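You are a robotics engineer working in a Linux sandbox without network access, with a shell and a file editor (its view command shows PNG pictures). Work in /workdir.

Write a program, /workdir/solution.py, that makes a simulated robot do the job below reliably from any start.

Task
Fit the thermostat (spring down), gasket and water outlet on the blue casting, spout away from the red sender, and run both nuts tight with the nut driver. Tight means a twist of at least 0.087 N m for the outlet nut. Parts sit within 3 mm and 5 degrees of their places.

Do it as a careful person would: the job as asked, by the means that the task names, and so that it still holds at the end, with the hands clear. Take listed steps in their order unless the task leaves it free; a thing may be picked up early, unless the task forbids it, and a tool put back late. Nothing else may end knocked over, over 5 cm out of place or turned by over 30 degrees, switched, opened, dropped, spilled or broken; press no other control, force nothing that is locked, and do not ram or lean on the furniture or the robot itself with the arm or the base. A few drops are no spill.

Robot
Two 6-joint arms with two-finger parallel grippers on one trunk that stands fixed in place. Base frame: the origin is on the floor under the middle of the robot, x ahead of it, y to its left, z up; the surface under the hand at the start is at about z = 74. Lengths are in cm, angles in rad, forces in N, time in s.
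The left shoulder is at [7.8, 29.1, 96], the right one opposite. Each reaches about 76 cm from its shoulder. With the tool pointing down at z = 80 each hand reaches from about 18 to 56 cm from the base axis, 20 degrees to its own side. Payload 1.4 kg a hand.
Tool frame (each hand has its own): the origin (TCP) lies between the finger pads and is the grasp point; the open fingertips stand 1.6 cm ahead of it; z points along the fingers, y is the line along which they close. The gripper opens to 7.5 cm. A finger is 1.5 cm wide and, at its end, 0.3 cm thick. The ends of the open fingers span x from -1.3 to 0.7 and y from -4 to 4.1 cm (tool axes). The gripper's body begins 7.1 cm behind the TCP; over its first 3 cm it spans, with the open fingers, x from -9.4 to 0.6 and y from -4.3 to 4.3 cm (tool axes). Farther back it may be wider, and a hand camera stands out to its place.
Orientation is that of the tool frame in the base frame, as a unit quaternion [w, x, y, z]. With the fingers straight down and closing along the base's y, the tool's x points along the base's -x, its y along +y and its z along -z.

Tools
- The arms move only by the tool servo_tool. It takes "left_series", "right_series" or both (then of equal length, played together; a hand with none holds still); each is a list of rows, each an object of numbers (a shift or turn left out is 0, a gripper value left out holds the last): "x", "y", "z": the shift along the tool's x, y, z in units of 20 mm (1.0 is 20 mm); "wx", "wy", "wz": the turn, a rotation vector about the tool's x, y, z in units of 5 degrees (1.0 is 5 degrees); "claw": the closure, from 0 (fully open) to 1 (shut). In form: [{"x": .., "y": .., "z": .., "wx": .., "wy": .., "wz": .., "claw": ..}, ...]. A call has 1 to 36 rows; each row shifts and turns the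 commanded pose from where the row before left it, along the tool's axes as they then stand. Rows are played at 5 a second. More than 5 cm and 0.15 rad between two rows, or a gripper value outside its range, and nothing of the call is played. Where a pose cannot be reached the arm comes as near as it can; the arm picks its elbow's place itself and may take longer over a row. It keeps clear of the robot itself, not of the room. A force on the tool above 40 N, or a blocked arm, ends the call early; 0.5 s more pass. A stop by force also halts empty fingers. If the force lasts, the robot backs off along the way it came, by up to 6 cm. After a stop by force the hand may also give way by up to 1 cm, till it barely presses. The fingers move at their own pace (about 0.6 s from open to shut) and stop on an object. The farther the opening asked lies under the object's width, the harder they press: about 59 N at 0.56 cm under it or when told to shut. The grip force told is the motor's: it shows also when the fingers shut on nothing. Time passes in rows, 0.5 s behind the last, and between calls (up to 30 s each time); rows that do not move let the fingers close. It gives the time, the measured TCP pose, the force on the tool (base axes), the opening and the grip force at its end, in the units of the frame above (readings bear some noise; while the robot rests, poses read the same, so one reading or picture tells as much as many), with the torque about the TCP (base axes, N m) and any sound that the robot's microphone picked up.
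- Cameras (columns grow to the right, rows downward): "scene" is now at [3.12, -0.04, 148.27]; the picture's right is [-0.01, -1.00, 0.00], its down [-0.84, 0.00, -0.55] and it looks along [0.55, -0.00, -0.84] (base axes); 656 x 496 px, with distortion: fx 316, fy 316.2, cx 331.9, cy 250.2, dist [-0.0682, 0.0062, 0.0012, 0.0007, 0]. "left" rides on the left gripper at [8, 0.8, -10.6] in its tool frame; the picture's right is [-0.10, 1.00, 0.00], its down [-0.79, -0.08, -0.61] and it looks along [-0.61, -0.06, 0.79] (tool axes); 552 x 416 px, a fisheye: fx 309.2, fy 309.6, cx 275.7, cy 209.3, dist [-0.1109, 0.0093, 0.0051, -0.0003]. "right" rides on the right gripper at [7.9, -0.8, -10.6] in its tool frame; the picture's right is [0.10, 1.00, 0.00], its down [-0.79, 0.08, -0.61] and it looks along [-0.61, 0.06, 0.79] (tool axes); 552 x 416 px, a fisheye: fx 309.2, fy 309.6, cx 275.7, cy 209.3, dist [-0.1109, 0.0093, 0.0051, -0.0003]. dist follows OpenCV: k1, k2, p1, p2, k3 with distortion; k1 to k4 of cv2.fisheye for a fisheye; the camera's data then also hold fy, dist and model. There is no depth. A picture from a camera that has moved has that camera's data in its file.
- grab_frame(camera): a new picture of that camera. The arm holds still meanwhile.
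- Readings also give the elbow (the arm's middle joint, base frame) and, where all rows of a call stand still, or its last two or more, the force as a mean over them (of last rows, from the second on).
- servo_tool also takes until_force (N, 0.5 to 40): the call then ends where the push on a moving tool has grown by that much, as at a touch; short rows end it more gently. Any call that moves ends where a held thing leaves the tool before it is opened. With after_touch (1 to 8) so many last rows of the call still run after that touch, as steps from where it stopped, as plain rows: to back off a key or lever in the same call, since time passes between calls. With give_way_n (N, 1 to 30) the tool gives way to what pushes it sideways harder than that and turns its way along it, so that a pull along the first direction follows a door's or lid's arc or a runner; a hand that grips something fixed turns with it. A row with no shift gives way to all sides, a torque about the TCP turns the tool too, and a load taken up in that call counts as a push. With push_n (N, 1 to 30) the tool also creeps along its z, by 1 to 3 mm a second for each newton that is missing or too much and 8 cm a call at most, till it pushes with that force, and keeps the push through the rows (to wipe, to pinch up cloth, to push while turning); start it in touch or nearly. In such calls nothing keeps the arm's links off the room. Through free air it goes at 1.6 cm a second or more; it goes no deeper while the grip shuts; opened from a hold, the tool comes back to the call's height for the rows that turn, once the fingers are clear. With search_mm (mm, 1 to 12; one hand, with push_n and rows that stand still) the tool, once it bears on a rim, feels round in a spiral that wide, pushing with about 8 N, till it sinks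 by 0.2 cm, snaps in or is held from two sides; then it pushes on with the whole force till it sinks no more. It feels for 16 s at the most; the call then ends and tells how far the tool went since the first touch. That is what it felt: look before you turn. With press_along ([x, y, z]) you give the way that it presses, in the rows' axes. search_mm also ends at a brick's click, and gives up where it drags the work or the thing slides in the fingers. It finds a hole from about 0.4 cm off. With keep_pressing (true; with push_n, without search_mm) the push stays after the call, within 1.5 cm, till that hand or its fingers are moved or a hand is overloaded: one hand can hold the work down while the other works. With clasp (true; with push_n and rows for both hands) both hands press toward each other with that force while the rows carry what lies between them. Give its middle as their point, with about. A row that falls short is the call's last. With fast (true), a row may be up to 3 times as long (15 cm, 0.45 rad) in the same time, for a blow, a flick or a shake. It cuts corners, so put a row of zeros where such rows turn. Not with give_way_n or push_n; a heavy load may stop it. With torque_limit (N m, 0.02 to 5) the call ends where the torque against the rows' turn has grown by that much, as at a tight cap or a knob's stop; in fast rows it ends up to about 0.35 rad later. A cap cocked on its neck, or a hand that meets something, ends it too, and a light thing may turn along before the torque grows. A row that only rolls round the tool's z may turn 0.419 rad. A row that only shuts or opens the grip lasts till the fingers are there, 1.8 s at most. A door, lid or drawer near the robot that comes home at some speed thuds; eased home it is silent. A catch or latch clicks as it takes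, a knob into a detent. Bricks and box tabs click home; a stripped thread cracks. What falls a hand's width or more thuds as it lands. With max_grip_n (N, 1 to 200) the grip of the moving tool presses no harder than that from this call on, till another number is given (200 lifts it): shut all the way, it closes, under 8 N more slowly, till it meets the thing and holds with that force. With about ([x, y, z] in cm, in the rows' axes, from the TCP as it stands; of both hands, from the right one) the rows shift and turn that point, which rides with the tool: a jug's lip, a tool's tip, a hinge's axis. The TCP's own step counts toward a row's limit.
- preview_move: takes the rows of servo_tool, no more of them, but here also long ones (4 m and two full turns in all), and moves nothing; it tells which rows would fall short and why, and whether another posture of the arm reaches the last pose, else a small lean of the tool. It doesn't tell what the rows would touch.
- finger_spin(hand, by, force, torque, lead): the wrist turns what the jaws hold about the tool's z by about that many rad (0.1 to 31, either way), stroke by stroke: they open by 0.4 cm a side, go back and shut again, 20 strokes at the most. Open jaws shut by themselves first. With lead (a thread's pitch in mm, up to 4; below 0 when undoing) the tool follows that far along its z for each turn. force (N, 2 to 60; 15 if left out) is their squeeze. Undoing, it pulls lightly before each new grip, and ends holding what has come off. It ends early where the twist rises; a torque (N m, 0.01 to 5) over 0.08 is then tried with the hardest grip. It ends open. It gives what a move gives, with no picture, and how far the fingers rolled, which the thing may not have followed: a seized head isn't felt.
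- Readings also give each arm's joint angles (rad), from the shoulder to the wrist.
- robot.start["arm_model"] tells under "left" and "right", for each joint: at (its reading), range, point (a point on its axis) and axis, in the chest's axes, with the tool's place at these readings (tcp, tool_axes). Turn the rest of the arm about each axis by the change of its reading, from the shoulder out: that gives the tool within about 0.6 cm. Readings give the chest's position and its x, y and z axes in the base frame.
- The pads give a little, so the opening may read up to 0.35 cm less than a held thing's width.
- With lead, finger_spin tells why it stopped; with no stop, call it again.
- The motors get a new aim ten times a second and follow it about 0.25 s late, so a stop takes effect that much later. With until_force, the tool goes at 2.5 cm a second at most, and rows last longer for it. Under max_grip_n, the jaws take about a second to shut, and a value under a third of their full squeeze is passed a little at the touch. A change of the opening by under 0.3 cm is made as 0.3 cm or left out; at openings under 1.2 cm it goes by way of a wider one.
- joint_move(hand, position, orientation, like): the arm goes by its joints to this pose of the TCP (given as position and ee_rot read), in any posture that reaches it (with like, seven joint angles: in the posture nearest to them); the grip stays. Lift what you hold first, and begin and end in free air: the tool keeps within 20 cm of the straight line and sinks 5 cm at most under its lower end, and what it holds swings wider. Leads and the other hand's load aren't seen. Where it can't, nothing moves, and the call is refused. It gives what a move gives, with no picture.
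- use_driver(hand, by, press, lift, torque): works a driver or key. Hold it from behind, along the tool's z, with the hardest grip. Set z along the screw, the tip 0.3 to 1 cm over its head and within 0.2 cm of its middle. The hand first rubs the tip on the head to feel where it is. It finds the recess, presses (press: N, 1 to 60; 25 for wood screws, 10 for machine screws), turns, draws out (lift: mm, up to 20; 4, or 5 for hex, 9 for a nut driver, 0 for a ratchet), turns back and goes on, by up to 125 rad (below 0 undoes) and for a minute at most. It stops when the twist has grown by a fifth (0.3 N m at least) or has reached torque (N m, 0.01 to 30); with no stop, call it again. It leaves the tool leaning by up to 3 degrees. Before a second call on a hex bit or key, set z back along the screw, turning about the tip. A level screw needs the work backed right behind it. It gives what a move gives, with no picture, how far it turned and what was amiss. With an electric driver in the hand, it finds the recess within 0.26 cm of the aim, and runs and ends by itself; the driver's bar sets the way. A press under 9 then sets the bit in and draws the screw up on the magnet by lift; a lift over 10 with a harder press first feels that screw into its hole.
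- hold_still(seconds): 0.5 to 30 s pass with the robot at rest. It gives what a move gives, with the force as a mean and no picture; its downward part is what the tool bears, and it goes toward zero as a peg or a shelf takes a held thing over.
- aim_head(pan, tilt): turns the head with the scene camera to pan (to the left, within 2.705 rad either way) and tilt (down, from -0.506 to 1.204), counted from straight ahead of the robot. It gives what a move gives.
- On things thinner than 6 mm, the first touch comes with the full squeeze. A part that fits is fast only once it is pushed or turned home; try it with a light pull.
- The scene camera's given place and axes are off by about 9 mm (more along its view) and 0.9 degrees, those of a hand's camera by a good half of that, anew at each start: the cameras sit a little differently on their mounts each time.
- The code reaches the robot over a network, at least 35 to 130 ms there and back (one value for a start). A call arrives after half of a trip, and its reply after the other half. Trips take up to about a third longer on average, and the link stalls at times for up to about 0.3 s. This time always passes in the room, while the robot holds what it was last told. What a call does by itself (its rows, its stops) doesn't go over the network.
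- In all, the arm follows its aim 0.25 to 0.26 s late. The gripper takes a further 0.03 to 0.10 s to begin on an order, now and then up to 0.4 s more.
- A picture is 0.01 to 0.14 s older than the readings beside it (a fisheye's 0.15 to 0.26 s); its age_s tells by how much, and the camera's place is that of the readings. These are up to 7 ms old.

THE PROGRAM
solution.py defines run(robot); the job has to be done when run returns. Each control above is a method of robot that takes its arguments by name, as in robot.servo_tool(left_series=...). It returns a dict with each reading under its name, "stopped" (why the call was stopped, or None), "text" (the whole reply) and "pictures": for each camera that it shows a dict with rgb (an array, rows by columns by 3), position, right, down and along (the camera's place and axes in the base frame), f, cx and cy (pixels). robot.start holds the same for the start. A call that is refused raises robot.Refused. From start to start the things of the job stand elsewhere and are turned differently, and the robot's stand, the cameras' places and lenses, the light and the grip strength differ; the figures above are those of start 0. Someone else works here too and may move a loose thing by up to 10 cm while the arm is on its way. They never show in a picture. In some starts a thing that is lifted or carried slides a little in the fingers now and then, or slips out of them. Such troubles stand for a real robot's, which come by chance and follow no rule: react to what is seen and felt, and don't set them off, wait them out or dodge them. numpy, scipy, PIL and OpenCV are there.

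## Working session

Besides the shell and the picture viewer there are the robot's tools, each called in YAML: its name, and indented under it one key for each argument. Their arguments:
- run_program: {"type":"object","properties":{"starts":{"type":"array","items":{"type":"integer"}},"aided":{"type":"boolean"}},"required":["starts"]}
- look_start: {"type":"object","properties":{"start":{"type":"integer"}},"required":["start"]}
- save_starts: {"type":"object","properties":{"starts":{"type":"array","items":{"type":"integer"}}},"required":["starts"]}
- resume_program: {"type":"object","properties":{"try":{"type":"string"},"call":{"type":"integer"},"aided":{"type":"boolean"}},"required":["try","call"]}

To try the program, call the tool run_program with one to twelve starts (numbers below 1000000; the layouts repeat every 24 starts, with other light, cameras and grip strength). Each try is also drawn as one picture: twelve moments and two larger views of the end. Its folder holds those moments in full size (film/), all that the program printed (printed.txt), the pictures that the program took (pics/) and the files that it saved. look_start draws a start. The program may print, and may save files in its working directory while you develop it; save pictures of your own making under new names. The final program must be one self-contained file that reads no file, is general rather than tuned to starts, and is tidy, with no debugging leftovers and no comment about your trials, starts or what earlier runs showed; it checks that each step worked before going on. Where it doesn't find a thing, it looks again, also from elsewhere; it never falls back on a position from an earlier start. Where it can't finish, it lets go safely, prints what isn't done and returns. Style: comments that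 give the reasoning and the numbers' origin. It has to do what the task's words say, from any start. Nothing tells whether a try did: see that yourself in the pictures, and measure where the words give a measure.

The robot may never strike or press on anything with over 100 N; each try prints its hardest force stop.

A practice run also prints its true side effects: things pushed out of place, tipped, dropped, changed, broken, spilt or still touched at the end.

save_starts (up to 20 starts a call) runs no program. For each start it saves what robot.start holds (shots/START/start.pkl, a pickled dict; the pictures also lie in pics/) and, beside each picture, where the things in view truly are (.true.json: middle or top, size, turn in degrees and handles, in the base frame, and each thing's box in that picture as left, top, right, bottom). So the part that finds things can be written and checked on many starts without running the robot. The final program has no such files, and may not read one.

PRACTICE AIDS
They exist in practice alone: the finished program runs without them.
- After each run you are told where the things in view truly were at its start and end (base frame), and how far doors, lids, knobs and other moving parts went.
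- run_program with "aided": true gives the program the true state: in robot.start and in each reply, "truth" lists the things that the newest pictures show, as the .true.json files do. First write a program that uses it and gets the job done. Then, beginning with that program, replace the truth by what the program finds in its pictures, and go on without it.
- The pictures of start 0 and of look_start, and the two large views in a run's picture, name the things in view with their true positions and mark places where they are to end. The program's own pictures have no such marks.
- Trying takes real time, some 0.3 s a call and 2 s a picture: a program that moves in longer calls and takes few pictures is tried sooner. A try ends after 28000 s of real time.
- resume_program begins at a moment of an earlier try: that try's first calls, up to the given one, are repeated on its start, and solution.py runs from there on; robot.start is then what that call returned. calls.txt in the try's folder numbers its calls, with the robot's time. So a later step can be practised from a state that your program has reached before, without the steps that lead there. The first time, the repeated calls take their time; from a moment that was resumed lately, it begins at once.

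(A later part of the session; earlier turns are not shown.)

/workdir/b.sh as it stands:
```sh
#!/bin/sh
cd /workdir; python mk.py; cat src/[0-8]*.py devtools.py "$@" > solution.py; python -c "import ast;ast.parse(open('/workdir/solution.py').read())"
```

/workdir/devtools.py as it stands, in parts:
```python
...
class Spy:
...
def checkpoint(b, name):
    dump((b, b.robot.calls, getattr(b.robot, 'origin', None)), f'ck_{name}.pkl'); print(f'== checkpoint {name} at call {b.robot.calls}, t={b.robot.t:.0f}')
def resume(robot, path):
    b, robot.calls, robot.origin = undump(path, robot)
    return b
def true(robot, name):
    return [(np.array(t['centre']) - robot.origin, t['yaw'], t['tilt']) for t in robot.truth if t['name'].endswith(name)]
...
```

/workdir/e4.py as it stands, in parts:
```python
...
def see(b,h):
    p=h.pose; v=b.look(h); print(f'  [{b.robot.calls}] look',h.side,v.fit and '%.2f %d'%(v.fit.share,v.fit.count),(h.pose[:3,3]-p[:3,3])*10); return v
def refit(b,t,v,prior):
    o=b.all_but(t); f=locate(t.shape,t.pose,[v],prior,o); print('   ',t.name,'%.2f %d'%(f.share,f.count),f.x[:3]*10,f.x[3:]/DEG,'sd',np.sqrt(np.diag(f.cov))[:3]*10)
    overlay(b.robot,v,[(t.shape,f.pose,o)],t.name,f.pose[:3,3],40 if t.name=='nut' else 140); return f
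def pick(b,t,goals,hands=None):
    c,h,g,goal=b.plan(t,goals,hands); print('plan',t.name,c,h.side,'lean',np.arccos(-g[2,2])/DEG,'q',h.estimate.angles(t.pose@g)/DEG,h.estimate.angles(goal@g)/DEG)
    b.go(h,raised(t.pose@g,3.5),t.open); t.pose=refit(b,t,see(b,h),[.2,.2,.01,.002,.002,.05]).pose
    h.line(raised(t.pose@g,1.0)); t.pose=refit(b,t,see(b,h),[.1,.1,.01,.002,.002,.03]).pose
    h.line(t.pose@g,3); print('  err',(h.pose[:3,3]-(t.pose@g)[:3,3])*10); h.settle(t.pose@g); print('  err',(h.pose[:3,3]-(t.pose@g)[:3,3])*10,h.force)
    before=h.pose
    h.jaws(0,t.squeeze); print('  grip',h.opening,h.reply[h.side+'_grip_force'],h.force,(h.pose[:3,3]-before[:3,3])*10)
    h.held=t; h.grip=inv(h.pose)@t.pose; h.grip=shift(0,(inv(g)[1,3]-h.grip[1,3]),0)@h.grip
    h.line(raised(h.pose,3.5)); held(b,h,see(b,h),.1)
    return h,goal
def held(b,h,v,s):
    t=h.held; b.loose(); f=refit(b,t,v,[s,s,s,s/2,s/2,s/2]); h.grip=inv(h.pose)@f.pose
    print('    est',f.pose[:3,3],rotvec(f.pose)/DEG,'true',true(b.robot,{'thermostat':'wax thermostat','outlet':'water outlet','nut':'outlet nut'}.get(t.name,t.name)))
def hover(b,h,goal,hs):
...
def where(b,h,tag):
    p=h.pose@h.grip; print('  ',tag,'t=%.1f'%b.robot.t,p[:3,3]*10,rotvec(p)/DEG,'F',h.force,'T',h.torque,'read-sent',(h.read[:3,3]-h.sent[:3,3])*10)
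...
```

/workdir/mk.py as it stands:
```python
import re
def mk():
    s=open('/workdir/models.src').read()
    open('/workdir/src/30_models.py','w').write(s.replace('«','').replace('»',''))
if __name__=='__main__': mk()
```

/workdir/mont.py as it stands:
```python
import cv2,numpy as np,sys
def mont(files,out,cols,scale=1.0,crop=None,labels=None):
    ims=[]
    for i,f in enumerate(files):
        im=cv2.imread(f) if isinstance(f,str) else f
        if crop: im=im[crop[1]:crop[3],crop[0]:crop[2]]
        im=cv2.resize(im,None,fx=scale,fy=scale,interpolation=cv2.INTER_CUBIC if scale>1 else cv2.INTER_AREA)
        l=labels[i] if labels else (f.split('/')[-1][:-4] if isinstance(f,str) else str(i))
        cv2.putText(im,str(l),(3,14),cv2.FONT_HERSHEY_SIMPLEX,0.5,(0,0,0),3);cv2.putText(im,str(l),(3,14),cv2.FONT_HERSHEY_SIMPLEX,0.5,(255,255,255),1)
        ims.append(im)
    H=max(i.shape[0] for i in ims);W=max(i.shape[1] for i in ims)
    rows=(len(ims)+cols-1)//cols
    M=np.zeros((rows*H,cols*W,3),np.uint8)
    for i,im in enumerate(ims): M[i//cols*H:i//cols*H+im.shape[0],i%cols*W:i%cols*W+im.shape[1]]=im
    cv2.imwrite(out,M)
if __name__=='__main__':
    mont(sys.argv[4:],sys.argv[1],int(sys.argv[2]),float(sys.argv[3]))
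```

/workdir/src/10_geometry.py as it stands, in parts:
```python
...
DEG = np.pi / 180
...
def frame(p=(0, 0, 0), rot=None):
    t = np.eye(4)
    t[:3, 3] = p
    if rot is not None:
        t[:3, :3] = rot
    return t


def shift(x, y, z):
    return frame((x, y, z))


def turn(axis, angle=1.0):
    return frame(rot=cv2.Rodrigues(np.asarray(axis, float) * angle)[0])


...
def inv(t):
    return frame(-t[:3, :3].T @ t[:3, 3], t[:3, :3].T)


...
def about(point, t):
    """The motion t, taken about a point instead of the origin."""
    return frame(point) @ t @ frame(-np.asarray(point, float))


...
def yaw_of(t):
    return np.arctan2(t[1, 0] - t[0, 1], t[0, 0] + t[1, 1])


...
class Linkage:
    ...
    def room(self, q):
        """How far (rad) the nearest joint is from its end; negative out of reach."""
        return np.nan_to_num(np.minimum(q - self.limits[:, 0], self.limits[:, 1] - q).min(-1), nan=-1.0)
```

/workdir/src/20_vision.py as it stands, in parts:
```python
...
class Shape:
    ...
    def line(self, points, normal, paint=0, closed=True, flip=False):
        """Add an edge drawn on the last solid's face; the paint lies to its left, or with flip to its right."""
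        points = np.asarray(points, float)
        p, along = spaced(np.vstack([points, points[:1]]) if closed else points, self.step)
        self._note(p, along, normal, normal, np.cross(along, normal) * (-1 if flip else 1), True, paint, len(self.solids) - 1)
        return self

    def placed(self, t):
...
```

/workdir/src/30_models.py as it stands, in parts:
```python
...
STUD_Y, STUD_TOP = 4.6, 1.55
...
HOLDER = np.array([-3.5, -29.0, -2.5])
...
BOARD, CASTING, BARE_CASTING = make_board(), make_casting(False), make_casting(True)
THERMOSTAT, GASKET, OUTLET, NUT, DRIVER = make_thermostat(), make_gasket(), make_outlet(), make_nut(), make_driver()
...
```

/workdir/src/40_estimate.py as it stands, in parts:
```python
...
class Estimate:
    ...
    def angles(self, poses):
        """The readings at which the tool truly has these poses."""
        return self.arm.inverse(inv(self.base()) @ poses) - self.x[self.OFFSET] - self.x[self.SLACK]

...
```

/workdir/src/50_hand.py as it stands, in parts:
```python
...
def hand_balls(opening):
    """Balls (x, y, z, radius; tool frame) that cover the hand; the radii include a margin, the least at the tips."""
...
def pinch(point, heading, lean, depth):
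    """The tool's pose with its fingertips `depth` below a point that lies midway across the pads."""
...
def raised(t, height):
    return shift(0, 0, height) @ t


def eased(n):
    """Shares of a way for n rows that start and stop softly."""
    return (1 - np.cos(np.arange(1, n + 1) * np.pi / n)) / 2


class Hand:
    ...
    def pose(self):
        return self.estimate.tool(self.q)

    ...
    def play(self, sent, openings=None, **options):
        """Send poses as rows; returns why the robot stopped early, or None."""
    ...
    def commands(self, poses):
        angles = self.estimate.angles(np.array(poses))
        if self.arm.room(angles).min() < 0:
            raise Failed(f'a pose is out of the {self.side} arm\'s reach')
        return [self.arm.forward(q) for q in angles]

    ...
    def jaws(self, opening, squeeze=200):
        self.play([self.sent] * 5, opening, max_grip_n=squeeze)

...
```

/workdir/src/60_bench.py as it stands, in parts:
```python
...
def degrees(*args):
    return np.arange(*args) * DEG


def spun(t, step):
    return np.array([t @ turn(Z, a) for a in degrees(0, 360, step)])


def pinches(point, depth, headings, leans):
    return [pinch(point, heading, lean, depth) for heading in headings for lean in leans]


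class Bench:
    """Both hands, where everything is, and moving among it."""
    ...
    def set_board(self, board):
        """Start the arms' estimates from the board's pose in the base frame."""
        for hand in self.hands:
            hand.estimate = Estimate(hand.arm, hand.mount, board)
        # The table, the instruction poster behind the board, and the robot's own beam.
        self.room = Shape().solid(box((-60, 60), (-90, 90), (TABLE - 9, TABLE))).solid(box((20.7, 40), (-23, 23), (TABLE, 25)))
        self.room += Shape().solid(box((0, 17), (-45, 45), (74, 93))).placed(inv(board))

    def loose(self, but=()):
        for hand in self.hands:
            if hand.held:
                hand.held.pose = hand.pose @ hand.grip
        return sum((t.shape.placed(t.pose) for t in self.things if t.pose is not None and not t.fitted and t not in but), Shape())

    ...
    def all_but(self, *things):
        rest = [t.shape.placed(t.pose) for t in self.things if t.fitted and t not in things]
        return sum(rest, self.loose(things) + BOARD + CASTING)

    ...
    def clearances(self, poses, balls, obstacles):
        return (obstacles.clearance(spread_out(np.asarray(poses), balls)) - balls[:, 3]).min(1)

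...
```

run_program:
  starts: [2]
  aided: true

```text
start 2: the program ran to its end; ended at 178 s after 107 calls; force stops 0; side effects: th nut0 is still touched; picture: runs/011_start2/film.png
truly, at the start (base frame, cm): brass wax thermostat middle [35.2, -0.1, 75.8], turned 169.0 degrees; outlet gasket middle [56.0, 24.0, 76.4], turned -90.0 degrees; water outlet middle [59.9, -16.4, 79.2], turned -99.0 degrees; outlet nut middle [37.6, 5.0, 74.4], turned 54.0 degrees; outlet nut middle [40.8, -15.0, 75.9], turned 28.0 degrees; stubby nut driver middle [46.0, -27.0, 80.4], turned -90.0 degrees; water jacket casting middle [48.7, 3.0, 79.0], turned -90.0 degrees; thermostat parts board middle [54.5, 2.0, 76.2], turned -90.0 degrees
truly, at the end (base frame, cm): outlet gasket middle [49.6, 2.0, 81.2], turned -90.0 degrees; water outlet middle [51.0, 1.9, 85.0], turned -89.0 degrees; outlet nut middle [49.5, 6.6, 82.9], turned 10.0 degrees; outlet nut middle [40.8, -15.0, 75.9], turned 28.0 degrees; water jacket casting middle [48.7, 3.0, 79.0], turned -90.0 degrees; thermostat parts board middle [54.5, 2.0, 76.2], turned -90.0 degrees; stubby nut driver middle [46.0, -27.0, 80.4], turned -90.0 degrees; thermostat leaflet middle [81.0, 2.0, 87.3], turned -90.0 degrees
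5, -0.1,  4. ]), -89.0, 2), ('outlet nut', array([-11.9,   3. ,  -6.6]), 54.0, 0), ('outlet nut', array([ -8.7, -17. ,  -5.1]), 28.0, 0)]
== checkpoint outlet at call 84, t=139
[array([-11.9 ,   3.  ,  -6.56]), array([ -8.7 , -17.  ,  -5.06])]
plan nut 0.19263032520320547 left lean 29.99999999999999 q [-43.29  38.93  16.6  -65.59  25.2   61.88] [-28.03  38.08  -2.68 -62.92   1.92   4.52]
  [87] look left 0.78 716 [1.22 2.49 0.17]
    nut 0.97 53 [ 0.79  0.34 -0.  ] [-0.    0.   -0.23] sd [0.17 0.21 0.1 ]
  [89] look left 0.74 587 [0.54 0.25 0.17]
    nut 0.90 52 [0.1  0.03 0.  ] [-0.    0.   -0.09] sd [0.18 0.24 0.1 ]
  err [-1.57  0.99  1.23]
  err [ 0.18 -0.19 -0.83] [ 2.1 -1.6 -1.1]
  grip 0.92 37.0 [ 1.1 -1.4  0.4] [-0.3   0.09  0.1 ]
  [97] look left 0.80 687 [ 0.55  1.06 -0.54]
    nut 0.79 40 [-0.1   0.02  0.43] [-0.07  0.32 -0.27] sd [0.49 0.74 0.43]
    est [-12.28   3.21  -3.16] [  0.07  -0.36 143.56] true [(array([-12.2,   3.2,  -3.1]), 54.0, 0), (array([ -8.7, -17. ,  -5.1]), 28.0, 0)]
  [99] look left 0.63 900 [-0.18 -0.7   0.15]
    nut 0.94 36 [ 0.03  0.01 -0.09] [ 0.62 -0.08  0.07] sd [0.29 0.4  0.25]
    est [-0.04  4.5   4.44] [  0.73   0.86 100.16] true [(array([0. , 4.5, 4.5]), 11.0, 0), (array([ -8.7, -17. ,  -5.1]), 28.0, 0)]
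  [101] look left 0.61 896 [ 0.33 -0.19  0.38]
    nut 0.94 35 [ 0.05 -0.02 -0.02] [ 0.23 -0.07 -0.01] sd [0.21 0.25 0.16]
    est [-0.1   4.57  2.72] [  0.4    0.72 100.13] true [(array([-0.1,  4.5,  2.7]), 11.0, 0), (array([ -8.7, -17. ,  -5.1]), 28.0, 0)]
== checkpoint nut at call 101, t=168
   over t=170.8 [-0.43 45.93 23.59] [ 0.09 -0.08 99.84] F [-2.6  1.   1. ] T [-0.05  0.05 -0.01] read-sent [-1.55 -0.32  2.08]
   down t=171.9 [-0.95 45.51 20.06] [  0.04   0.31 100.12] F [-0.5  0.4  2.1] T [-0.01  0.1  -0.01] read-sent [-0.93 -0.45  3.21]
  [105] look left 0.61 889 [0.76 0.36 0.08]
    nut 0.92 37 [-0.    0.01 -0.02] [ 0.13 -0.1  -0.02] sd [0.2  0.25 0.16]
    est [-0.02  4.59  2.01] [  0.25   0.07 100.13] true [(array([0. , 4.6, 2. ]), 11.0, 0), (array([ -8.7, -17. ,  -5.1]), 28.0, 0)]
   wiggled t=177.9 [-0.38 45.85 19.  ] [ -0.2    0.36 100.17] F [-4.8  2.9  1.4] T [ 0.04 -0.1   0.01] read-sent [-0.38 -0.1   3.12]
  [107] look left 0.61 871 [ 0.39  0.2  -0.14]
    nut 0.90 39 [ 0.01  0.01 -0.03] [ 0.14 -0.09 -0.04] sd [0.2  0.25 0.16]
    est [0.   4.61 1.88] [  0.06   0.3  100.1 ] true [(array([0. , 4.6, 1.9]), 10.0, 0), (array([ -8.7, -17. ,  -5.1]), 28.0, 0)]
== checkpoint nut_on at call 107, t=178
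```

```bash
cd /workdir; cat runs/011*/printed.txt | cut -c1-260 | grep -v "look " | tail -72
```

```text
    thermostat 0.84 163 [-0.8   0.91  0.83] [0.09 0.81 0.48] sd [0.24 0.25 0.22]
    est [-14.68  -2.05  -1.35] [0.36 1.1  0.05] true [(array([-14.6,  -2. ,  -2.1]), 170.0, 1)]
    thermostat 0.85 159 [ 0.04 -0.01  0.09] [-0.08 -0.15  0.08] sd [0.21 0.21 0.18]
    est [-0.14 -0.1   5.04] [ 0.08  0.35 14.61] true [(array([-0.1, -0.1,  4.3]), -176.0, 0)]
    thermostat 0.86 161 [-0.1  -0.02 -0.03] [0.86 0.22 0.02] sd [0.16 0.17 0.14]
    est [-0.11 -0.    2.91] [ 1.04  0.6  14.91] true [(array([-0.1,  0. ,  2.2]), -176.0, 1)]
   over t=56.5 [-0.19  0.48 26.13] [ 0.01  0.08 15.29] F [-0.1 -0.7 -2.2] T [ 0.05 -0.01 -0.01] read-sent [-2.3   0.93 -1.64]
   down t=59.7 [-1.6   0.07  3.31] [ 0.25  0.2  15.1 ] F [0.1 0.1 1.5] T [ 0.03  0.02 -0.01] read-sent [-1.6  -0.01  3.28]
   wiggled t=65.0 [-0.83 -0.28 -0.24] [-0.03 -0.32 15.23] F [0.2 0.2 4.8] T [ 0.15 -0.07  0.04] read-sent [-0.94 -0.3   4.68]
    thermostat 0.91 126 [ 0.05 -0.13  0.06] [ 1.38  0.82 -0.03] sd [0.18 0.19 0.14]
    est [ 0.07  0.09 -0.  ] [ 1.34  0.49 15.2 ] true [(array([ 0.1,  0.1, -0.7]), -175.0, 1)]
    thermostat 0.92 101 [0.8  0.55 1.06] [ 1.36 -0.74 -0.06] sd [0.39 0.38 0.43]
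    true [('brass wax thermostat', array([ 0. ,  0.1, -0.7]), -175.0, 2), ('thermostat parts board', array([ 5. ,  0. , -4.8]), -90.0, 0), ('thermostat leaflet', array([31.5,  0. ,  6.3]), -90.0, 0)]
plan gasket 0.4430752335216192 left lean 22.500000000000004 q [ -4.87  52.58 -15.52 -45.   -22.78 -65.68] [-32.56  48.9  -19.43 -45.69 -15.87 -37.64]
    gasket 0.93 256 [ 0.58 -0.16  0.16] [-0.11 -0.09 -0.59] sd [0.09 0.11 0.09]
    gasket 0.84 252 [-0.12  0.09  0.19] [-0.08 -0.12 -0.16] sd [0.09 0.11 0.09]
  err [-1.77  0.16  2.94]
  err [-0.06 -0.01 -0.16] [-6.  -0.6  0.6]
  grip 1.29 6.9 [ 1.5 -0.2  2.5] [ 1.2  -0.59 -0.38]
    gasket 0.82 236 [-0.61  1.34  0.77] [0.41 0.48 1.02] sd [0.21 0.26 0.25]
    est [ 6.43 22.18 -1.33] [0.17 0.42 0.38] true [(array([ 6.5, 22.1, -1.4]), -90.0, 1)]
    gasket 0.70 239 [-0.06  0.1   0.04] [ 0.14 -0.03  0.07] sd [0.18 0.22 0.2 ]
    est [0.09 0.05 4.13] [-0.12 -0.42  0.2 ] true [(array([0.2, 0. , 4.1]), -90.0, 0)]
    gasket 0.67 236 [-0.06  0.05  0.07] [0.06 0.17 0.26] sd [0.14 0.17 0.15]
    est [0.01 0.09 2.28] [-0.   -0.12  0.51] true [(array([0.1, 0. , 2.2]), -90.0, 0)]
   over t=94.7 [ 0.01  0.28 18.59] [-0.03  0.28  0.09] F [ 3.7 -1.6  0.4] T [0.05 0.06 0.01] read-sent [-0.46  1.26  2.91]
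   down t=96.3 [-0.76  0.43 10.28] [ 0.   -0.03  0.16] F [ 1.  -0.6  1.5] T [0.   0.04 0.01] read-sent [-0.75  0.37  4.2 ]
    gasket 0.70 232 [-0.03  0.15  0.04] [ 0.53 -0.05  0.27] sd [0.14 0.17 0.15]
    est [0.02 0.08 1.03] [ 0.5  -0.24  0.33] true [(array([0.1, 0. , 1. ]), -90.0, 1)]
    gasket 0.93 235 [ 0.09 -0.08  0.25] [1.06 0.66 0.51] sd [0.17 0.24 0.32]
    true [('outlet gasket', array([0.1, 0. , 0.2]), -90.0, 1)]
plan outlet 0.009036018847980573 right lean 29.99999999999999 q [ 14.47  52.92 -14.5  -67.83   3.62   8.48] [ 37.31  46.69 -16.68 -59.47  -3.29  -3.53]
    outlet 0.71 354 [ 0.41 -0.72  0.11] [ 0.   -0.08 -0.31] sd [0.11 0.09 0.08]
    outlet 0.68 359 [-0.07 -0.2   0.07] [-0.01 -0.05 -0.1 ] sd [0.11 0.09 0.08]
  err [-0.43  0.21  1.75]
  err [-0.5   0.19 -0.9 ] [-2.3 -0.6 -1.3]
  grip 5.1 59.0 [-3.3 -1.4 -0.1] [-0.41 -0.41  0.49]
    outlet 0.71 294 [ 0.27 -0.01  1.67] [-0.31  0.35 -0.28] sd [0.2  0.14 0.13]
    est [  8.71 -18.36  -2.24] [-0.42  1.05 -9.63] true [(array([ 10.2, -18.5,   1.4]), -99.0, 1)]
    outlet 0.71 301 [0.01 0.   0.08] [ 0.11 -0.15  0.06] sd [0.18 0.13 0.12]
    est [-0.45 -0.11  3.91] [-0.12  0.19  0.33] true [(array([ 1. , -0.1,  7.7]), -89.0, 0)]
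    outlet 0.71 300 [-0.01 -0.01 -0.03] [-0.02  0.05 -0.01] sd [0.16 0.12 0.11]
    est [-0.26 -0.14  2.38] [-0.31  0.19  0.34] true [(array([ 1.2, -0.1,  6.1]), -89.0, 0)]
   over t=131.9 [ 0.22  0.03 18.72] [-0.09  0.23 -0.08] F [ 3.1  2.7 -1. ] T [0.   0.1  0.03] read-sent [-2.35 -1.88 -1.22]
   down t=134.0 [-0.21 -0.87  5.74] [-0.09  0.22 -0.06] F [-5.3 -3.8 -1.3] T [ 0.   -0.06 -0.05] read-sent [-0.11 -0.76  2.22]
    outlet 0.72 301 [ 0.   -0.01 -0.03] [-0.    0.02  0.03] sd [0.16 0.12 0.11]
    est [-0.05 -0.11  0.65] [-0.15  0.25  0.03] true [(array([ 1.4, -0.1,  4.3]), -90.0, 0)]
    outlet 0.72 352 [-0.41 -0.39  1.84] [1.52 1.25 0.81] sd [0.21 0.14 0.2 ]
    true [('outlet gasket', array([0.1, 0. , 0.2]), -90.0, 2), ('water outlet', array([ 1.5, -0.1,  4. ]), -89.0, 2), ('outlet nut', array([-11.9,   3. ,  -6.6]), 54.0, 0), ('outlet nut', array([ -8.7, -17. ,  -5.1]), 28.0, 0)]
== checkpoint outlet at call 84, t=139
[array([-11.9 ,   3.  ,  -6.56]), array([ -8.7 , -17.  ,  -5.06])]
plan nut 0.19263032520320547 left lean 29.99999999999999 q [-43.29  38.93  16.6  -65.59  25.2   61.88] [-28.03  38.08  -2.68 -62.92   1.92   4.52]
    nut 0.97 53 [ 0.79  0.34 -0.  ] [-0.    0.   -0.23] sd [0.17 0.21 0.1 ]
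    nut 0.90 52 [0.1  0.03 0.  ] [-0.    0.   -0.09] sd [0.18 0.24 0.1 ]
  err [-1.57  0.99  1.23]
  err [ 0.18 -0.19 -0.83] [ 2.1 -1.6 -1.1]
  grip 0.92 37.0 [ 1.1 -1.4  0.4] [-0.3   0.09  0.1 ]
    nut 0.79 40 [-0.1   0.02  0.43] [-0.07  0.32 -0.27] sd [0.49 0.74 0.43]
    est [-12.28   3.21  -3.16] [  0.07  -0.36 143.56] true [(array([-12.2,   3.2,  -3.1]), 54.0, 0), (array([ -8.7, -17. ,  -5.1]), 28.0, 0)]
    nut 0.94 36 [ 0.03  0.01 -0.09] [ 0.62 -0.08  0.07] sd [0.29 0.4  0.25]
    est [-0.04  4.5   4.44] [  0.73   0.86 100.16] true [(array([0. , 4.5, 4.5]), 11.0, 0), (array([ -8.7, -17. ,  -5.1]), 28.0, 0)]
    nut 0.94 35 [ 0.05 -0.02 -0.02] [ 0.23 -0.07 -0.01] sd [0.21 0.25 0.16]
    est [-0.1   4.57  2.72] [  0.4    0.72 100.13] true [(array([-0.1,  4.5,  2.7]), 11.0, 0), (array([ -8.7, -17. ,  -5.1]), 28.0, 0)]
== checkpoint nut at call 101, t=168
   over t=170.8 [-0.43 45.93 23.59] [ 0.09 -0.08 99.84] F [-2.6  1.   1. ] T [-0.05  0.05 -0.01] read-sent [-1.55 -0.32  2.08]
   down t=171.9 [-0.95 45.51 20.06] [  0.04   0.31 100.12] F [-0.5  0.4  2.1] T [-0.01  0.1  -0.01] read-sent [-0.93 -0.45  3.21]
    nut 0.92 37 [-0.    0.01 -0.02] [ 0.13 -0.1  -0.02] sd [0.2  0.25 0.16]
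    est [-0.02  4.59  2.01] [  0.25   0.07 100.13] true [(array([0. , 4.6, 2. ]), 11.0, 0), (array([ -8.7, -17. ,  -5.1]), 28.0, 0)]
   wiggled t=177.9 [-0.38 45.85 19.  ] [ -0.2    0.36 100.17] F [-4.8  2.9  1.4] T [ 0.04 -0.1   0.01] read-sent [-0.38 -0.1   3.12]
    nut 0.90 39 [ 0.01  0.01 -0.03] [ 0.14 -0.09 -0.04] sd [0.2  0.25 0.16]
    est [0.   4.61 1.88] [  0.06   0.3  100.1 ] true [(array([0. , 4.6, 1.9]), 10.0, 0), (array([ -8.7, -17. ,  -5.1]), 28.0, 0)]
== checkpoint nut_on at call 107, t=178
```

```bash
cd /workdir && cat > x.py <<'EOF'
def run(robot):
    robot=Spy(robot); b=resume(robot,'/workdir/runs/011_start2/ck_nut_on.pkl'); h=b.hands[0]; t=h.held
    goal=b.goal; base=goal@inv(h.grip); stud=goal[:3,3]
    def P(a,dz): return shift(0,0,dz)@about(stud,turn(Z,a*DEG))@base
    A=np.arange(-120,121,10); obst=b.all_but(t)+b.room
    print([(a,round(float(h.arm.room(h.estimate.angles(P(a,0)))),2),round(float(b.clearances([P(a,-.3)],hand_balls(1.9),obst)[0]),2)) for a in A])
    def arc(a0,a1,z0,z1,**k):
        n=int(abs(a1-a0)/5)+2; h.play(h.commands([P(a0+(a1-a0)*s,z0+(z1-z0)*s) for s in np.r_[eased(n),1]]),**k)
    def tell(tag):
        where(b,h,tag) if h.held else print('  ',tag,h.force)
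        v=see(b,h)
        if h.held: held(b,h,v,.03)
        else:
            t.pose=refit(b,t,v,[.05,.05,.1,.05,.05,.3]).pose; print('    est',t.pose[:3,3],true(robot,'outlet nut')[0])
        print('    ',[k for k in robot.truth if 'nut' in k['name'] and 'driver' not in k['name']][0])
    arc(0,0,-.4,-.8); tell('press')
    arc(0,40,-.8,-.8); tell('ccw')
    arc(40,-20,-.8,-.8); tell('cw')
    arc(-20,-50,-.8,-.8); tell('cw')
    arc(-50,-50,-.8,-.2); tell('relax')
    arc(-50,-50,-.2,.4); tell('pull')
EOF
./b.sh e4.py x.py
```

```text
(no output)
```

resume_program:
  try: "011_start2"
  call: 107
  aided: true

```text
start 2: the program ran to its end; ended at 196 s after 12 calls; force stops 0; side effects: th nut0 is still touched; th gasket does not stay where it was left; th stat does not stay where it was left; th outlet does not stay where it was left; picture: runs/012_start2/film.png
truly, at the start (base frame, cm): brass wax thermostat middle [35.2, -0.1, 75.8], turned 169.0 degrees; outlet gasket middle [56.0, 24.0, 76.4], turned -90.0 degrees; water outlet middle [59.9, -16.4, 79.2], turned -99.0 degrees; outlet nut middle [37.6, 5.0, 74.4], turned 54.0 degrees; outlet nut middle [40.8, -15.0, 75.9], turned 28.0 degrees; stubby nut driver middle [46.0, -27.0, 80.4], turned -90.0 degrees; water jacket casting middle [48.7, 3.0, 79.0], turned -90.0 degrees; thermostat parts board middle [54.5, 2.0, 76.2], turned -90.0 degrees
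truly, at the end (base frame, cm): outlet gasket middle [49.6, 2.1, 81.2], turned -90.0 degrees; water outlet middle [50.9, 1.9, 85.0], turned -89.0 degrees; outlet nut middle [49.5, 6.6, 82.9], turned -100.0 degrees; outlet nut middle [40.8, -15.0, 75.9], turned 28.0 degrees; water jacket casting middle [48.6, 3.0, 79.0], turned -90.0 degrees; thermostat parts board middle [54.5, 2.0, 76.2], turned -90.0 degrees; stubby nut driver middle [46.0, -27.0, 80.4], turned -90.0 degrees; thermostat leaflet middle [81.0, 2.0, 87.3], turned -90.0 degrees
8  1.9  5.9] T [-0.02 -0.01 -0.07] read-sent [ 1.95 -0.33  5.94]
  [111] look left 0.56 934 [0.47 0.63 0.81]
    nut 0.57 52 [-0.01  0.12 -0.18] [-0.24 -0.04  0.05] sd [0.19 0.25 0.17]
    est [0.24 4.68 1.8 ] [ -0.42  -0.79 139.77] true [(array([0. , 4.6, 1.9]), 13.0, 0), (array([ -8.7, -17. ,  -5.1]), 28.0, 0)]
     {'name': 'outlet nut', 'centre': [49.5, 6.6, 82.9], 'size': [1.0, 1.2, 0.9], 'yaw': 13.0, 'tilt': 0, 'foot_top_z': [82.4, 83.3]}
   cw t=187.5 [ 2.04 45.5  17.  ] [-0.81 -0.01 80.75] F [-6.8  2.2  5.2] T [ 0.04 -0.12  0.04] read-sent [ 2.47 -0.31  5.72]
  [113] look left 0.59 760 [ 0.02 -0.98  0.6 ]
    nut 0.65 56 [-0.03  0.03  0.03] [-0.05 -0.16  0.03] sd [0.18 0.25 0.17]
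    est [0.21 4.45 1.76] [-0.81 -0.37 80.69] true [(array([0. , 4.6, 1.9]), -49.0, 0), (array([ -8.7, -17. ,  -5.1]), 28.0, 0)]
     {'name': 'outlet nut', 'centre': [49.5, 6.6, 82.9], 'size': [1.0, 1.2, 0.9], 'yaw': -49.0, 'tilt': 0, 'foot_top_z': [82.4, 83.3]}
   cw t=191.6 [ 0.91 44.77 16.53] [-0.78 -0.23 50.5 ] F [ 0.8 -0.2  5.8] T [ 0.12 -0.03  0.04] read-sent [ 0.76 -1.67  5.01]
  [115] look left 0.57 711 [ 0.23 -0.88  0.56]
    nut 0.65 38 [-0.11  0.02  0.18] [-0.04  0.17  0.23] sd [0.21 0.25 0.17]
    est [0.1  4.38 1.73] [-0.98  0.01 50.65] true [(array([0. , 4.6, 1.9]), -98.0, 0), (array([ -8.7, -17. ,  -5.1]), 28.0, 0)]
     {'name': 'outlet nut', 'centre': [49.5, 6.6, 82.9], 'size': [1.0, 1.2, 0.9], 'yaw': -98.0, 'tilt': 0, 'foot_top_z': [82.4, 83.3]}
   relax t=193.6 [ 0.59 43.98 18.48] [-1.1   0.09 50.66] F [ 3.8 -2.9 -2.9] T [0.02 0.07 0.06] read-sent [ 0.78 -1.78  0.47]
  [117] look left 0.56 712 [ 0.41  0.06 -0.73]
    nut 0.71 38 [ 0.17 -0.13  0.16] [-0.1   0.16 -0.02] sd [0.2  0.25 0.17]
    est [0.12 4.41 1.79] [-1.15  0.13 50.63] true [(array([0. , 4.6, 1.9]), -99.0, 0), (array([ -8.7, -17. ,  -5.1]), 28.0, 0)]
     {'name': 'outlet nut', 'centre': [49.5, 6.6, 82.9], 'size': [1.0, 1.2, 0.9], 'yaw': -99.0, 'tilt': 0, 'foot_top_z': [82.4, 83.3]}
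   pull t=195.7 [-0.12 44.59 19.36] [-0.68  0.18 50.54] F [ -5.3  -1.  -11.5] T [-0.14  0.06  0.03] read-sent [-0.12 -1.36 -4.78]
  [119] look left 0.55 712 [ 0.49  0.11 -0.73]
    nut 0.74 40 [-0.07  0.22 -0.23] [-0.26 -0.13  0.03] sd [0.21 0.25 0.16]
    est [0.02 4.48 1.84] [-0.82 -0.12 50.58] true [(array([0. , 4.6, 1.9]), -100.0, 0), (array([ -8.7, -17. ,  -5.1]), 28.0, 0)]
     {'name': 'outlet nut', 'centre': [49.5, 6.6, 82.9], 'size': [1.0, 1.2, 0.9], 'yaw': -100.0, 'tilt': 0, 'foot_top_z': [82.4, 83.3]}
```

```bash
cd /workdir; cat runs/012*/printed.txt | cut -c1-700 | grep -v "look " | tail -72
```

```text
[(np.int64(-120), -1.0, 0.42), (np.int64(-110), -1.0, 0.42), (np.int64(-100), 0.05, 0.43), (np.int64(-90), 0.27, 0.43), (np.int64(-80), 0.45, 0.43), (np.int64(-70), 0.62, 0.43), (np.int64(-60), 0.76, 0.43), (np.int64(-50), 0.86, 0.43), (np.int64(-40), 0.93, 0.43), (np.int64(-30), 0.97, 0.41), (np.int64(-20), 1.0, 0.42), (np.int64(-10), 1.01, 0.43), (np.int64(0), 1.01, 0.43), (np.int64(10), 0.98, 0.43), (np.int64(20), 0.94, 0.43), (np.int64(30), 0.87, 0.41), (np.int64(40), 0.79, 0.22), (np.int64(50), 0.66, 0.1), (np.int64(60), 0.5, 0.06), (np.int64(70), 0.32, 0.1), (np.int64(80), 0.11, 0.12), (np.int64(90), -1.0, 0.01), (np.int64(100), -1.0, 0.05), (np.int64(110), -1.0, 0.09), (np.int64(120),
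   press t=179.3 [-0.71 45.48 17.95] [  0.1    0.48 100.15] F [-4.5  3.2  8.9] T [-0.03 -0.04  0.04] read-sent [-0.68 -0.44  6.13]
    nut 0.90 39 [ 0.01 -0.01  0.  ] [ 0.11 -0.1  -0.02] sd [0.2  0.25 0.16]
    est [0.02 4.61 1.85] [  0.23   0.3  100.07] true [(array([0. , 4.6, 1.9]), 10.0, 0), (array([ -8.7, -17. ,  -5.1]), 28.0, 0)]
     {'name': 'outlet nut', 'centre': [49.5, 6.6, 82.9], 'size': [1.0, 1.2, 0.9], 'yaw': 10.0, 'tilt': 0, 'foot_top_z': [82.4, 83.3]}
   ccw t=183.0 [ 1.99 46.15 17.33] [ -0.4    0.17 140.06] F [-2.8  1.9  5.9] T [-0.02 -0.01 -0.07] read-sent [ 1.95 -0.33  5.94]
    nut 0.57 52 [-0.01  0.12 -0.18] [-0.24 -0.04  0.05] sd [0.19 0.25 0.17]
    est [0.24 4.68 1.8 ] [ -0.42  -0.79 139.77] true [(array([0. , 4.6, 1.9]), 13.0, 0), (array([ -8.7, -17. ,  -5.1]), 28.0, 0)]
     {'name': 'outlet nut', 'centre': [49.5, 6.6, 82.9], 'size': [1.0, 1.2, 0.9], 'yaw': 13.0, 'tilt': 0, 'foot_top_z': [82.4, 83.3]}
   cw t=187.5 [ 2.04 45.5  17.  ] [-0.81 -0.01 80.75] F [-6.8  2.2  5.2] T [ 0.04 -0.12  0.04] read-sent [ 2.47 -0.31  5.72]
    nut 0.65 56 [-0.03  0.03  0.03] [-0.05 -0.16  0.03] sd [0.18 0.25 0.17]
    est [0.21 4.45 1.76] [-0.81 -0.37 80.69] true [(array([0. , 4.6, 1.9]), -49.0, 0), (array([ -8.7, -17. ,  -5.1]), 28.0, 0)]
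     {'name': 'outlet nut', 'centre': [49.5, 6.6, 82.9], 'size': [1.0, 1.2, 0.9], 'yaw': -49.0, 'tilt': 0, 'foot_top_z': [82.4, 83.3]}
   cw t=191.6 [ 0.91 44.77 16.53] [-0.78 -0.23 50.5 ] F [ 0.8 -0.2  5.8] T [ 0.12 -0.03  0.04] read-sent [ 0.76 -1.67  5.01]
    nut 0.65 38 [-0.11  0.02  0.18] [-0.04  0.17  0.23] sd [0.21 0.25 0.17]
    est [0.1  4.38 1.73] [-0.98  0.01 50.65] true [(array([0. , 4.6, 1.9]), -98.0, 0), (array([ -8.7, -17. ,  -5.1]), 28.0, 0)]
     {'name': 'outlet nut', 'centre': [49.5, 6.6, 82.9], 'size': [1.0, 1.2, 0.9], 'yaw': -98.0, 'tilt': 0, 'foot_top_z': [82.4, 83.3]}
   relax t=193.6 [ 0.59 43.98 18.48] [-1.1   0.09 50.66] F [ 3.8 -2.9 -2.9] T [0.02 0.07 0.06] read-sent [ 0.78 -1.78  0.47]
    nut 0.71 38 [ 0.17 -0.13  0.16] [-0.1   0.16 -0.02] sd [0.2  0.25 0.17]
    est [0.12 4.41 1.79] [-1.15  0.13 50.63] true [(array([0. , 4.6, 1.9]), -99.0, 0), (array([ -8.7, -17. ,  -5.1]), 28.0, 0)]
     {'name': 'outlet nut', 'centre': [49.5, 6.6, 82.9], 'size': [1.0, 1.2, 0.9], 'yaw': -99.0, 'tilt': 0, 'foot_top_z': [82.4, 83.3]}
   pull t=195.7 [-0.12 44.59 19.36] [-0.68  0.18 50.54] F [ -5.3  -1.  -11.5] T [-0.14  0.06  0.03] read-sent [-0.12 -1.36 -4.78]
    nut 0.74 40 [-0.07  0.22 -0.23] [-0.26 -0.13  0.03] sd [0.21 0.25 0.16]
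    est [0.02 4.48 1.84] [-0.82 -0.12 50.58] true [(array([0. , 4.6, 1.9]), -100.0, 0), (array([ -8.7, -17. ,  -5.1]), 28.0, 0)]
     {'name': 'outlet nut', 'centre': [49.5, 6.6, 82.9], 'size': [1.0, 1.2, 0.9], 'yaw': -100.0, 'tilt': 0, 'foot_top_z': [82.4, 83.3]}
```

```bash
cd /workdir && cat dev.py; cat > t18.py <<'EOF'
from dev import *
import pickle
st=pickle.load(open('shots/2/start.pkl','rb'))
class R: start=st
b=Bench(R)
for bx,by in ((49.5,-8),(49.5,2),(49.5,7),(54.5,12)):
    b.set_board(shift(bx,by,81))
    obst=BOARD+CASTING+OUTLET.placed(shift(0,0,.15))+b.room
    for h in b.hands:
        print('bore',bx,by,h.side)
        for name,p in (('holder',HOLDER*[1,1,0]+[0,0,-5.5]),('stud+',[0,4.6,1.0]),('stud-',[0,-4.6,1.0])):
            out=[]
            for lean in (15,25,35,45,55,65,75):
                A=np.arange(-170,171,5)
                ok=[]
                for dz in (0,(4.5 if name=='holder' else 2)):
                    P=np.array([frame(p)@shift(0,0,dz)@pinch([0,0,7.4],a*DEG,lean*DEG,2.0) for a in A])
                    q=h.estimate.angles(P); ok.append((h.arm.room(q)>.05)&(q[:,2]+h.arm.bend>.5)&(b.clearances(P,hand_balls(3),obst)>0))
                ok=A[ok[0]&ok[1]]
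                out.append('%d:[%4d %4d]%3d'%(lean,ok.min(),ok.max(),5*len(ok)) if len(ok) else '%d:     -        '%lean)
            print('  %-7s'%name,'  '.join(out))
EOF
python t18.py
```

```text
import glob,pickle,sys,time,json,os
for f in sorted(glob.glob('/workdir/src/[0-8]*.py')): exec(compile(open(f).read(),f,'exec'))
from mont import mont
np.set_printoptions(precision=3,suppress=True,linewidth=170)
def rd(r,h):
    q=r[h+'_ee_rot']; return frame(r[h+'_position'],Rotation.from_quat([q[1],q[2],q[3],q[0]]).as_matrix())
def paint_on(v,items,sc=2,crop=None,gam=0.8,flip=True,others=None):
    im=(255*(v.rgb[...,::-1]/255.)**gam).astype(np.uint8)
    im=cv2.resize(im,None,fx=sc,fy=sc,interpolation=cv2.INTER_CUBIC)
    for shape,t in items:
        e=v.edges_of(shape,t,others)
        if not len(e): continue
        uv,n=v.normals(e,t); o,s=v.steps(uv,n,e[:,16],2); ok=(s*np.exp(-.5*(o/.7)**2)).max(1)>0.3
        for u,k in zip(uv,ok): cv2.circle(im,tuple(int(a) for a in ((u+.5)*sc-.5)*8),int(8*max(.6,sc/4)),(0,255,0) if k else (0,0,255),-1,cv2.LINE_AA,3)
    if crop is not None:
        c,r=crop; c=(np.array(c)*sc).astype(int); r=int(r*sc); im=cv2.copyMakeBorder(im,r,r,r,r,0); c=np.clip(c,0,np.array(im.shape[1::-1])-2*r); im=im[c[1]:c[1]+2*r,c[0]:c[0]+2*r]
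    return im[::-1,::-1].copy() if flip and v.fisheye else im
bore 49.5 -8 left
  holder  15:     -          25:     -          35:     -          45:     -          55:     -          65:     -          75:     -        
  stud+   15:     -          25:[ -40  -35] 10  35:[ -85   10]100  45:[ -95   20]120  55:[-100   25]130  65:[-105   30]140  75:[-110   35]150
  stud-   15:     -          25:     -          35:     -          45:[ -75  -10] 70  55:[ -90    5]100  65:[-100   10]115  75:[ -65   15] 85
bore 49.5 -8 right
  holder  15:[-120  100]225  25:[-115   95]215  35:[-110   90]205  45:[-105   85]195  55:[-100   80]185  65:[ -75   70]150  75:     -        
  stud+   15:     -          25:[ -30   90]125  35:[ -40  100]145  45:[ -40  105]150  55:[ -45  105]155  65:[ -45  105]155  75:[ -45   65]115
  stud-   15:[ -75  120]200  25:[ -70  110]185  35:[ -65  110]180  45:[ -60  105]170  55:[ -60  105]170  65:[ -55  100]160  75:[ -55  100]160
bore 49.5 2 left
  holder  15:     -          25:     -          35:     -          45:     -          55:     -          65:[ -75  -35] 45  75:     -        
  stud+   15:[ -80   25]110  25:[-100   45]150  35:[-105   50]160  45:[-105   50]160  55:[-105   50]160  65:[-105   50]160  75:[-105   50]160
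  stud-   15:     -          25:[ -55  -20] 40  35:[ -90   15]110  45:[-100   25]130  55:[-105   30]140  65:[-105   30]140  75:[ -65   35]105
bore 49.5 2 right
  holder  15:[-105  115]225  25:[-100  110]215  35:[ -95  105]205  45:[ -90  100]195  55:[ -85   90]180  65:[ -75   85]165  75:     -        
  stud+   15:     -          25:     -          35:[   5   75] 75  45:[ -10   90]105  55:[ -20  100]125  65:[ -25  105]135  75:[ -30   65]100
  stud-   15:     -          25:[ -25   90]120  35:[ -35  100]140  45:[ -40  105]150  55:[ -40  105]150  65:[ -40  105]150  75:[ -45  105]155
bore 49.5 7 left
  holder  15:     -          25:     -          35:     -          45:     -          55:[ -80  -25] 60  65:[ -95  -10] 75  75:     -        
  stud+   15:[-115   70]190  25:[-110   65]180  35:[-110   60]175  45:[-105   60]170  55:[-105   60]170  65:[-100   55]160  75:[-100   55]160
  stud-   15:     -          25:[ -85   25]115  35:[-100   35]140  45:[-105   40]150  55:[-105   40]150  65:[-105   40]150  75:[ -65   40]110
bore 49.5 7 right
  holder  15:[-100  125]230  25:[ -95  115]215  35:[ -90  110]205  45:[ -85  105]195  55:[ -75  100]180  65:[ -70   95]170  75:     -        
  stud+   15:     -          25:     -          35:     -          45:[   5   80] 80  55:[  -5   95]105  65:[ -15  100]120  75:[ -20   65] 90
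  stud-   15:     -          25:[  15   60] 50  35:[ -15   90]110  45:[ -25  100]130  55:[ -30  105]140  65:[ -35  105]145  75:[ -35  110]150
bore 54.5 12 left
  holder  15:     -          25:     -          35:     -          45:     -          55:[ -80  -15] 70  65:[ -75    0] 80  75:     -        
  stud+   15:[ -35    5] 45  25:[ -80   50]135  35:[ -90   55]150  45:[ -90   60]155  55:[ -90   60]155  65:[ -90   60]155  75:[ -90   60]155
  stud-   15:     -          25:[ -60   10] 75  35:[ -80   30]115  45:[ -90   40]135  55:[ -95   45]145  65:[ -95   45]145  75:[ -65   45]115
bore 54.5 12 right
  holder  15:[ -95  125]225  25:[ -85  120]210  35:[ -80  110]195  45:[ -75  105]185  55:[ -70  100]175  65:[ -65  100]170  75:     -        
  stud+   15:     -          25:     -          35:     -          45:     -          55:[  40   50] 15  65:[  15   75] 65  75:[   5   65] 65
  stud-   15:     -          25:     -          35:     -          45:[  10   70] 65  55:[ -10   85]100  65:[ -15   90]110  75:[ -25  100]130
```

```bash
cd /workdir && cat > x.py <<'EOF'
def nuts(robot): return [(np.array(k['centre'])-robot.origin,k['yaw'],k['tilt'],k['foot_top_z']) for k in robot.truth if 'nut' in k['name']]
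def run(robot):
    robot=Spy(robot); b=resume(robot,'/workdir/runs/011_start2/ck_nut_on.pkl'); h=b.hands[0]; t=h.held
    goal=b.goal; base=goal@inv(h.grip); stud=goal[:3,3]
    def P(a,dz): return shift(0,0,dz)@about(stud,turn(Z,a*DEG))@base
    def arc(a0,a1,z0,z1,**k):
        n=int(abs(a1-a0)/5)+2; h.play(h.commands([P(a0+(a1-a0)*s,z0+(z1-z0)*s) for s in np.r_[eased(n),1]]),**k)
    arc(0,0,-.4,-.7); arc(0,-60,-.7,-.7); arc(-60,-60,-.7,-.2)
    b.loose(); h.jaws(2.2); h.held=None; t.pose=shift(0,STUD_Y,1.87)@turn(Z,yaw_of(t.pose)); h.line(raised(h.pose,1.5))
    v=see(b,h); t.pose=refit(b,t,v,[.02,.02,.1,.005,.005,.2]).pose; print(t.pose[:3,3],yaw_of(t.pose)/DEG,nuts(robot)); t.fitted=True
    d=b.driver; d.grasps=np.array(pinches([0,0,7.4],2.0,degrees(0,360,60),[55*DEG]))
    h,g=pick(b,d,spun(shift(0,STUD_Y,1.4),10),b.hands[1:]) 
    checkpoint(b,'driver')
EOF
sed -i "s/h.line(raised(h.pose,3.5)); held(b,h,see(b,h),.1)/h.line(raised(h.pose,4.5)); held(b,h,see(b,h),.1)/; s/'nut':'outlet nut'}/'nut':'outlet nut','nut driver':'driver'}/" e4.py
./b.sh e4.py x.py
```

```text
(no output)
```

resume_program:
  try: "011_start2"
  call: 107
  aided: true

```text
start 2: the program ran to its end; ended at 210 s after 19 calls; force stops 0; side effects: th driver is still touched; picture: runs/013_start2/film.png
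truly, at the start (base frame, cm): brass wax thermostat middle [35.2, -0.1, 75.8], turned 169.0 degrees; outlet gasket middle [56.0, 24.0, 76.4], turned -90.0 degrees; water outlet middle [59.9, -16.4, 79.2], turned -99.0 degrees; outlet nut middle [37.6, 5.0, 74.4], turned 54.0 degrees; outlet nut middle [40.8, -15.0, 75.9], turned 28.0 degrees; stubby nut driver middle [46.0, -27.0, 80.4], turned -90.0 degrees; water jacket casting middle [48.7, 3.0, 79.0], turned -90.0 degrees; thermostat parts board middle [54.5, 2.0, 76.2], turned -90.0 degrees
truly, at the end (base frame, cm): outlet gasket middle [49.6, 2.0, 81.2], turned -90.0 degrees; water outlet middle [51.0, 1.9, 85.0], turned -90.0 degrees; outlet nut middle [49.5, 6.6, 82.9], turned -50.0 degrees; outlet nut middle [40.8, -15.0, 75.9], turned 28.0 degrees; stubby nut driver middle [45.9, -26.9, 84.7], turned -90.0 degrees; water jacket casting middle [48.7, 3.0, 79.0], turned -90.0 degrees; thermostat parts board middle [54.5, 2.0, 76.2], turned -90.0 degrees; thermostat leaflet middle [81.0, 2.0, 87.3], turned -90.0 degrees
  [113] look left 0.56 754 [-0.02 -0.    0.01]
    nut 0.89 55 [ 0.27 -0.17  0.16] [ 0.02  0.01 -4.66] sd [0.15 0.18 0.18]
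[0.03 4.61 1.89] 36.099103802857066 [(array([0. , 4.6, 1.9]), -50.0, 0, [82.4, 83.3]), (array([ -8.7, -17. ,  -5.1]), 28.0, 0, [75.5, 76.4]), (array([ -3.5, -29. ,  -0.6]), -90.0, 0, [75.5, 85.3])]
plan nut driver 0.2609273054463263 right lean 54.99999999999999 q [   6.46   17.39   53.84 -125.32   -4.95   -1.03] [ 40.07  35.52   3.01 -92.82   0.28   2.64]
  [116] look right 0.93 283 [-0.67  1.84  0.77]
    nut driver 0.83 139 [ 0.75 -0.05  0.09] [-0.02 -0.01  0.95] sd [0.32 0.19 0.07]
  [118] look right 0.91 312 [-0.5   1.36  0.78]
    nut driver 0.89 141 [-0.54 -0.22 -0.02] [-0.02 -0.02  0.12] sd [0.29 0.14 0.07]
  err [ 0.21 -0.17  1.28]
  err [-0.29  0.28 -0.3 ] [-1.3 -0.2 -1.3]
  grip 2.7 59.4 [-1.3 -0.7  0.3] [0.59 0.49 0.49]
  [126] look right 0.95 299 [-1.07 -0.34  0.06]
    nut driver 0.74 150 [-0.15  0.27  0.06] [ 0.37 -0.28  1.41] sd [0.47 0.13 0.1 ]
    est [ -3.75 -28.9   -1.18] [0.28 0.25 2.59] true [(array([ -3.6, -28.9,   3.7]), -90.0, 1)]
== checkpoint driver at call 126, t=210
```

```bash
cd /workdir; cat runs/013*/printed.txt | cut -c1-400 | tail -72; ls runs/013*/; cd runs/013*; python ../../mont.py ../../v/a.png 2 1 o_*.png
```

```text
  [113] look left 0.56 754 [-0.02 -0.    0.01]
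    nut 0.89 55 [ 0.27 -0.17  0.16] [ 0.02  0.01 -4.66] sd [0.15 0.18 0.18]
[0.03 4.61 1.89] 36.099103802857066 [(array([0. , 4.6, 1.9]), -50.0, 0, [82.4, 83.3]), (array([ -8.7, -17. ,  -5.1]), 28.0, 0, [75.5, 76.4]), (array([ -3.5, -29. ,  -0.6]), -90.0, 0, [75.5, 85.3])]
plan nut driver 0.2609273054463263 right lean 54.99999999999999 q [   6.46   17.39   53.84 -125.32   -4.95   -1.03] [ 40.07  35.52   3.01 -92.82   0.28   2.64]
  [116] look right 0.93 283 [-0.67  1.84  0.77]
    nut driver 0.83 139 [ 0.75 -0.05  0.09] [-0.02 -0.01  0.95] sd [0.32 0.19 0.07]
  [118] look right 0.91 312 [-0.5   1.36  0.78]
    nut driver 0.89 141 [-0.54 -0.22 -0.02] [-0.02 -0.02  0.12] sd [0.29 0.14 0.07]
  err [ 0.21 -0.17  1.28]
  err [-0.29  0.28 -0.3 ] [-1.3 -0.2 -1.3]
  grip 2.7 59.4 [-1.3 -0.7  0.3] [0.59 0.49 0.49]
  [126] look right 0.95 299 [-1.07 -0.34  0.06]
    nut driver 0.74 150 [-0.15  0.27  0.06] [ 0.37 -0.28  1.41] sd [0.47 0.13 0.1 ]
    est [ -3.75 -28.9   -1.18] [0.28 0.25 2.59] true [(array([ -3.6, -28.9,   3.7]), -90.0, 1)]
== checkpoint driver at call 126, t=210
calls.txt
ck_driver.pkl
film
film.png
o_113_nut.png
o_116_nut driver.png
o_118_nut driver.png
o_126_nut driver.png
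pics
printed.txt
solution.py
```

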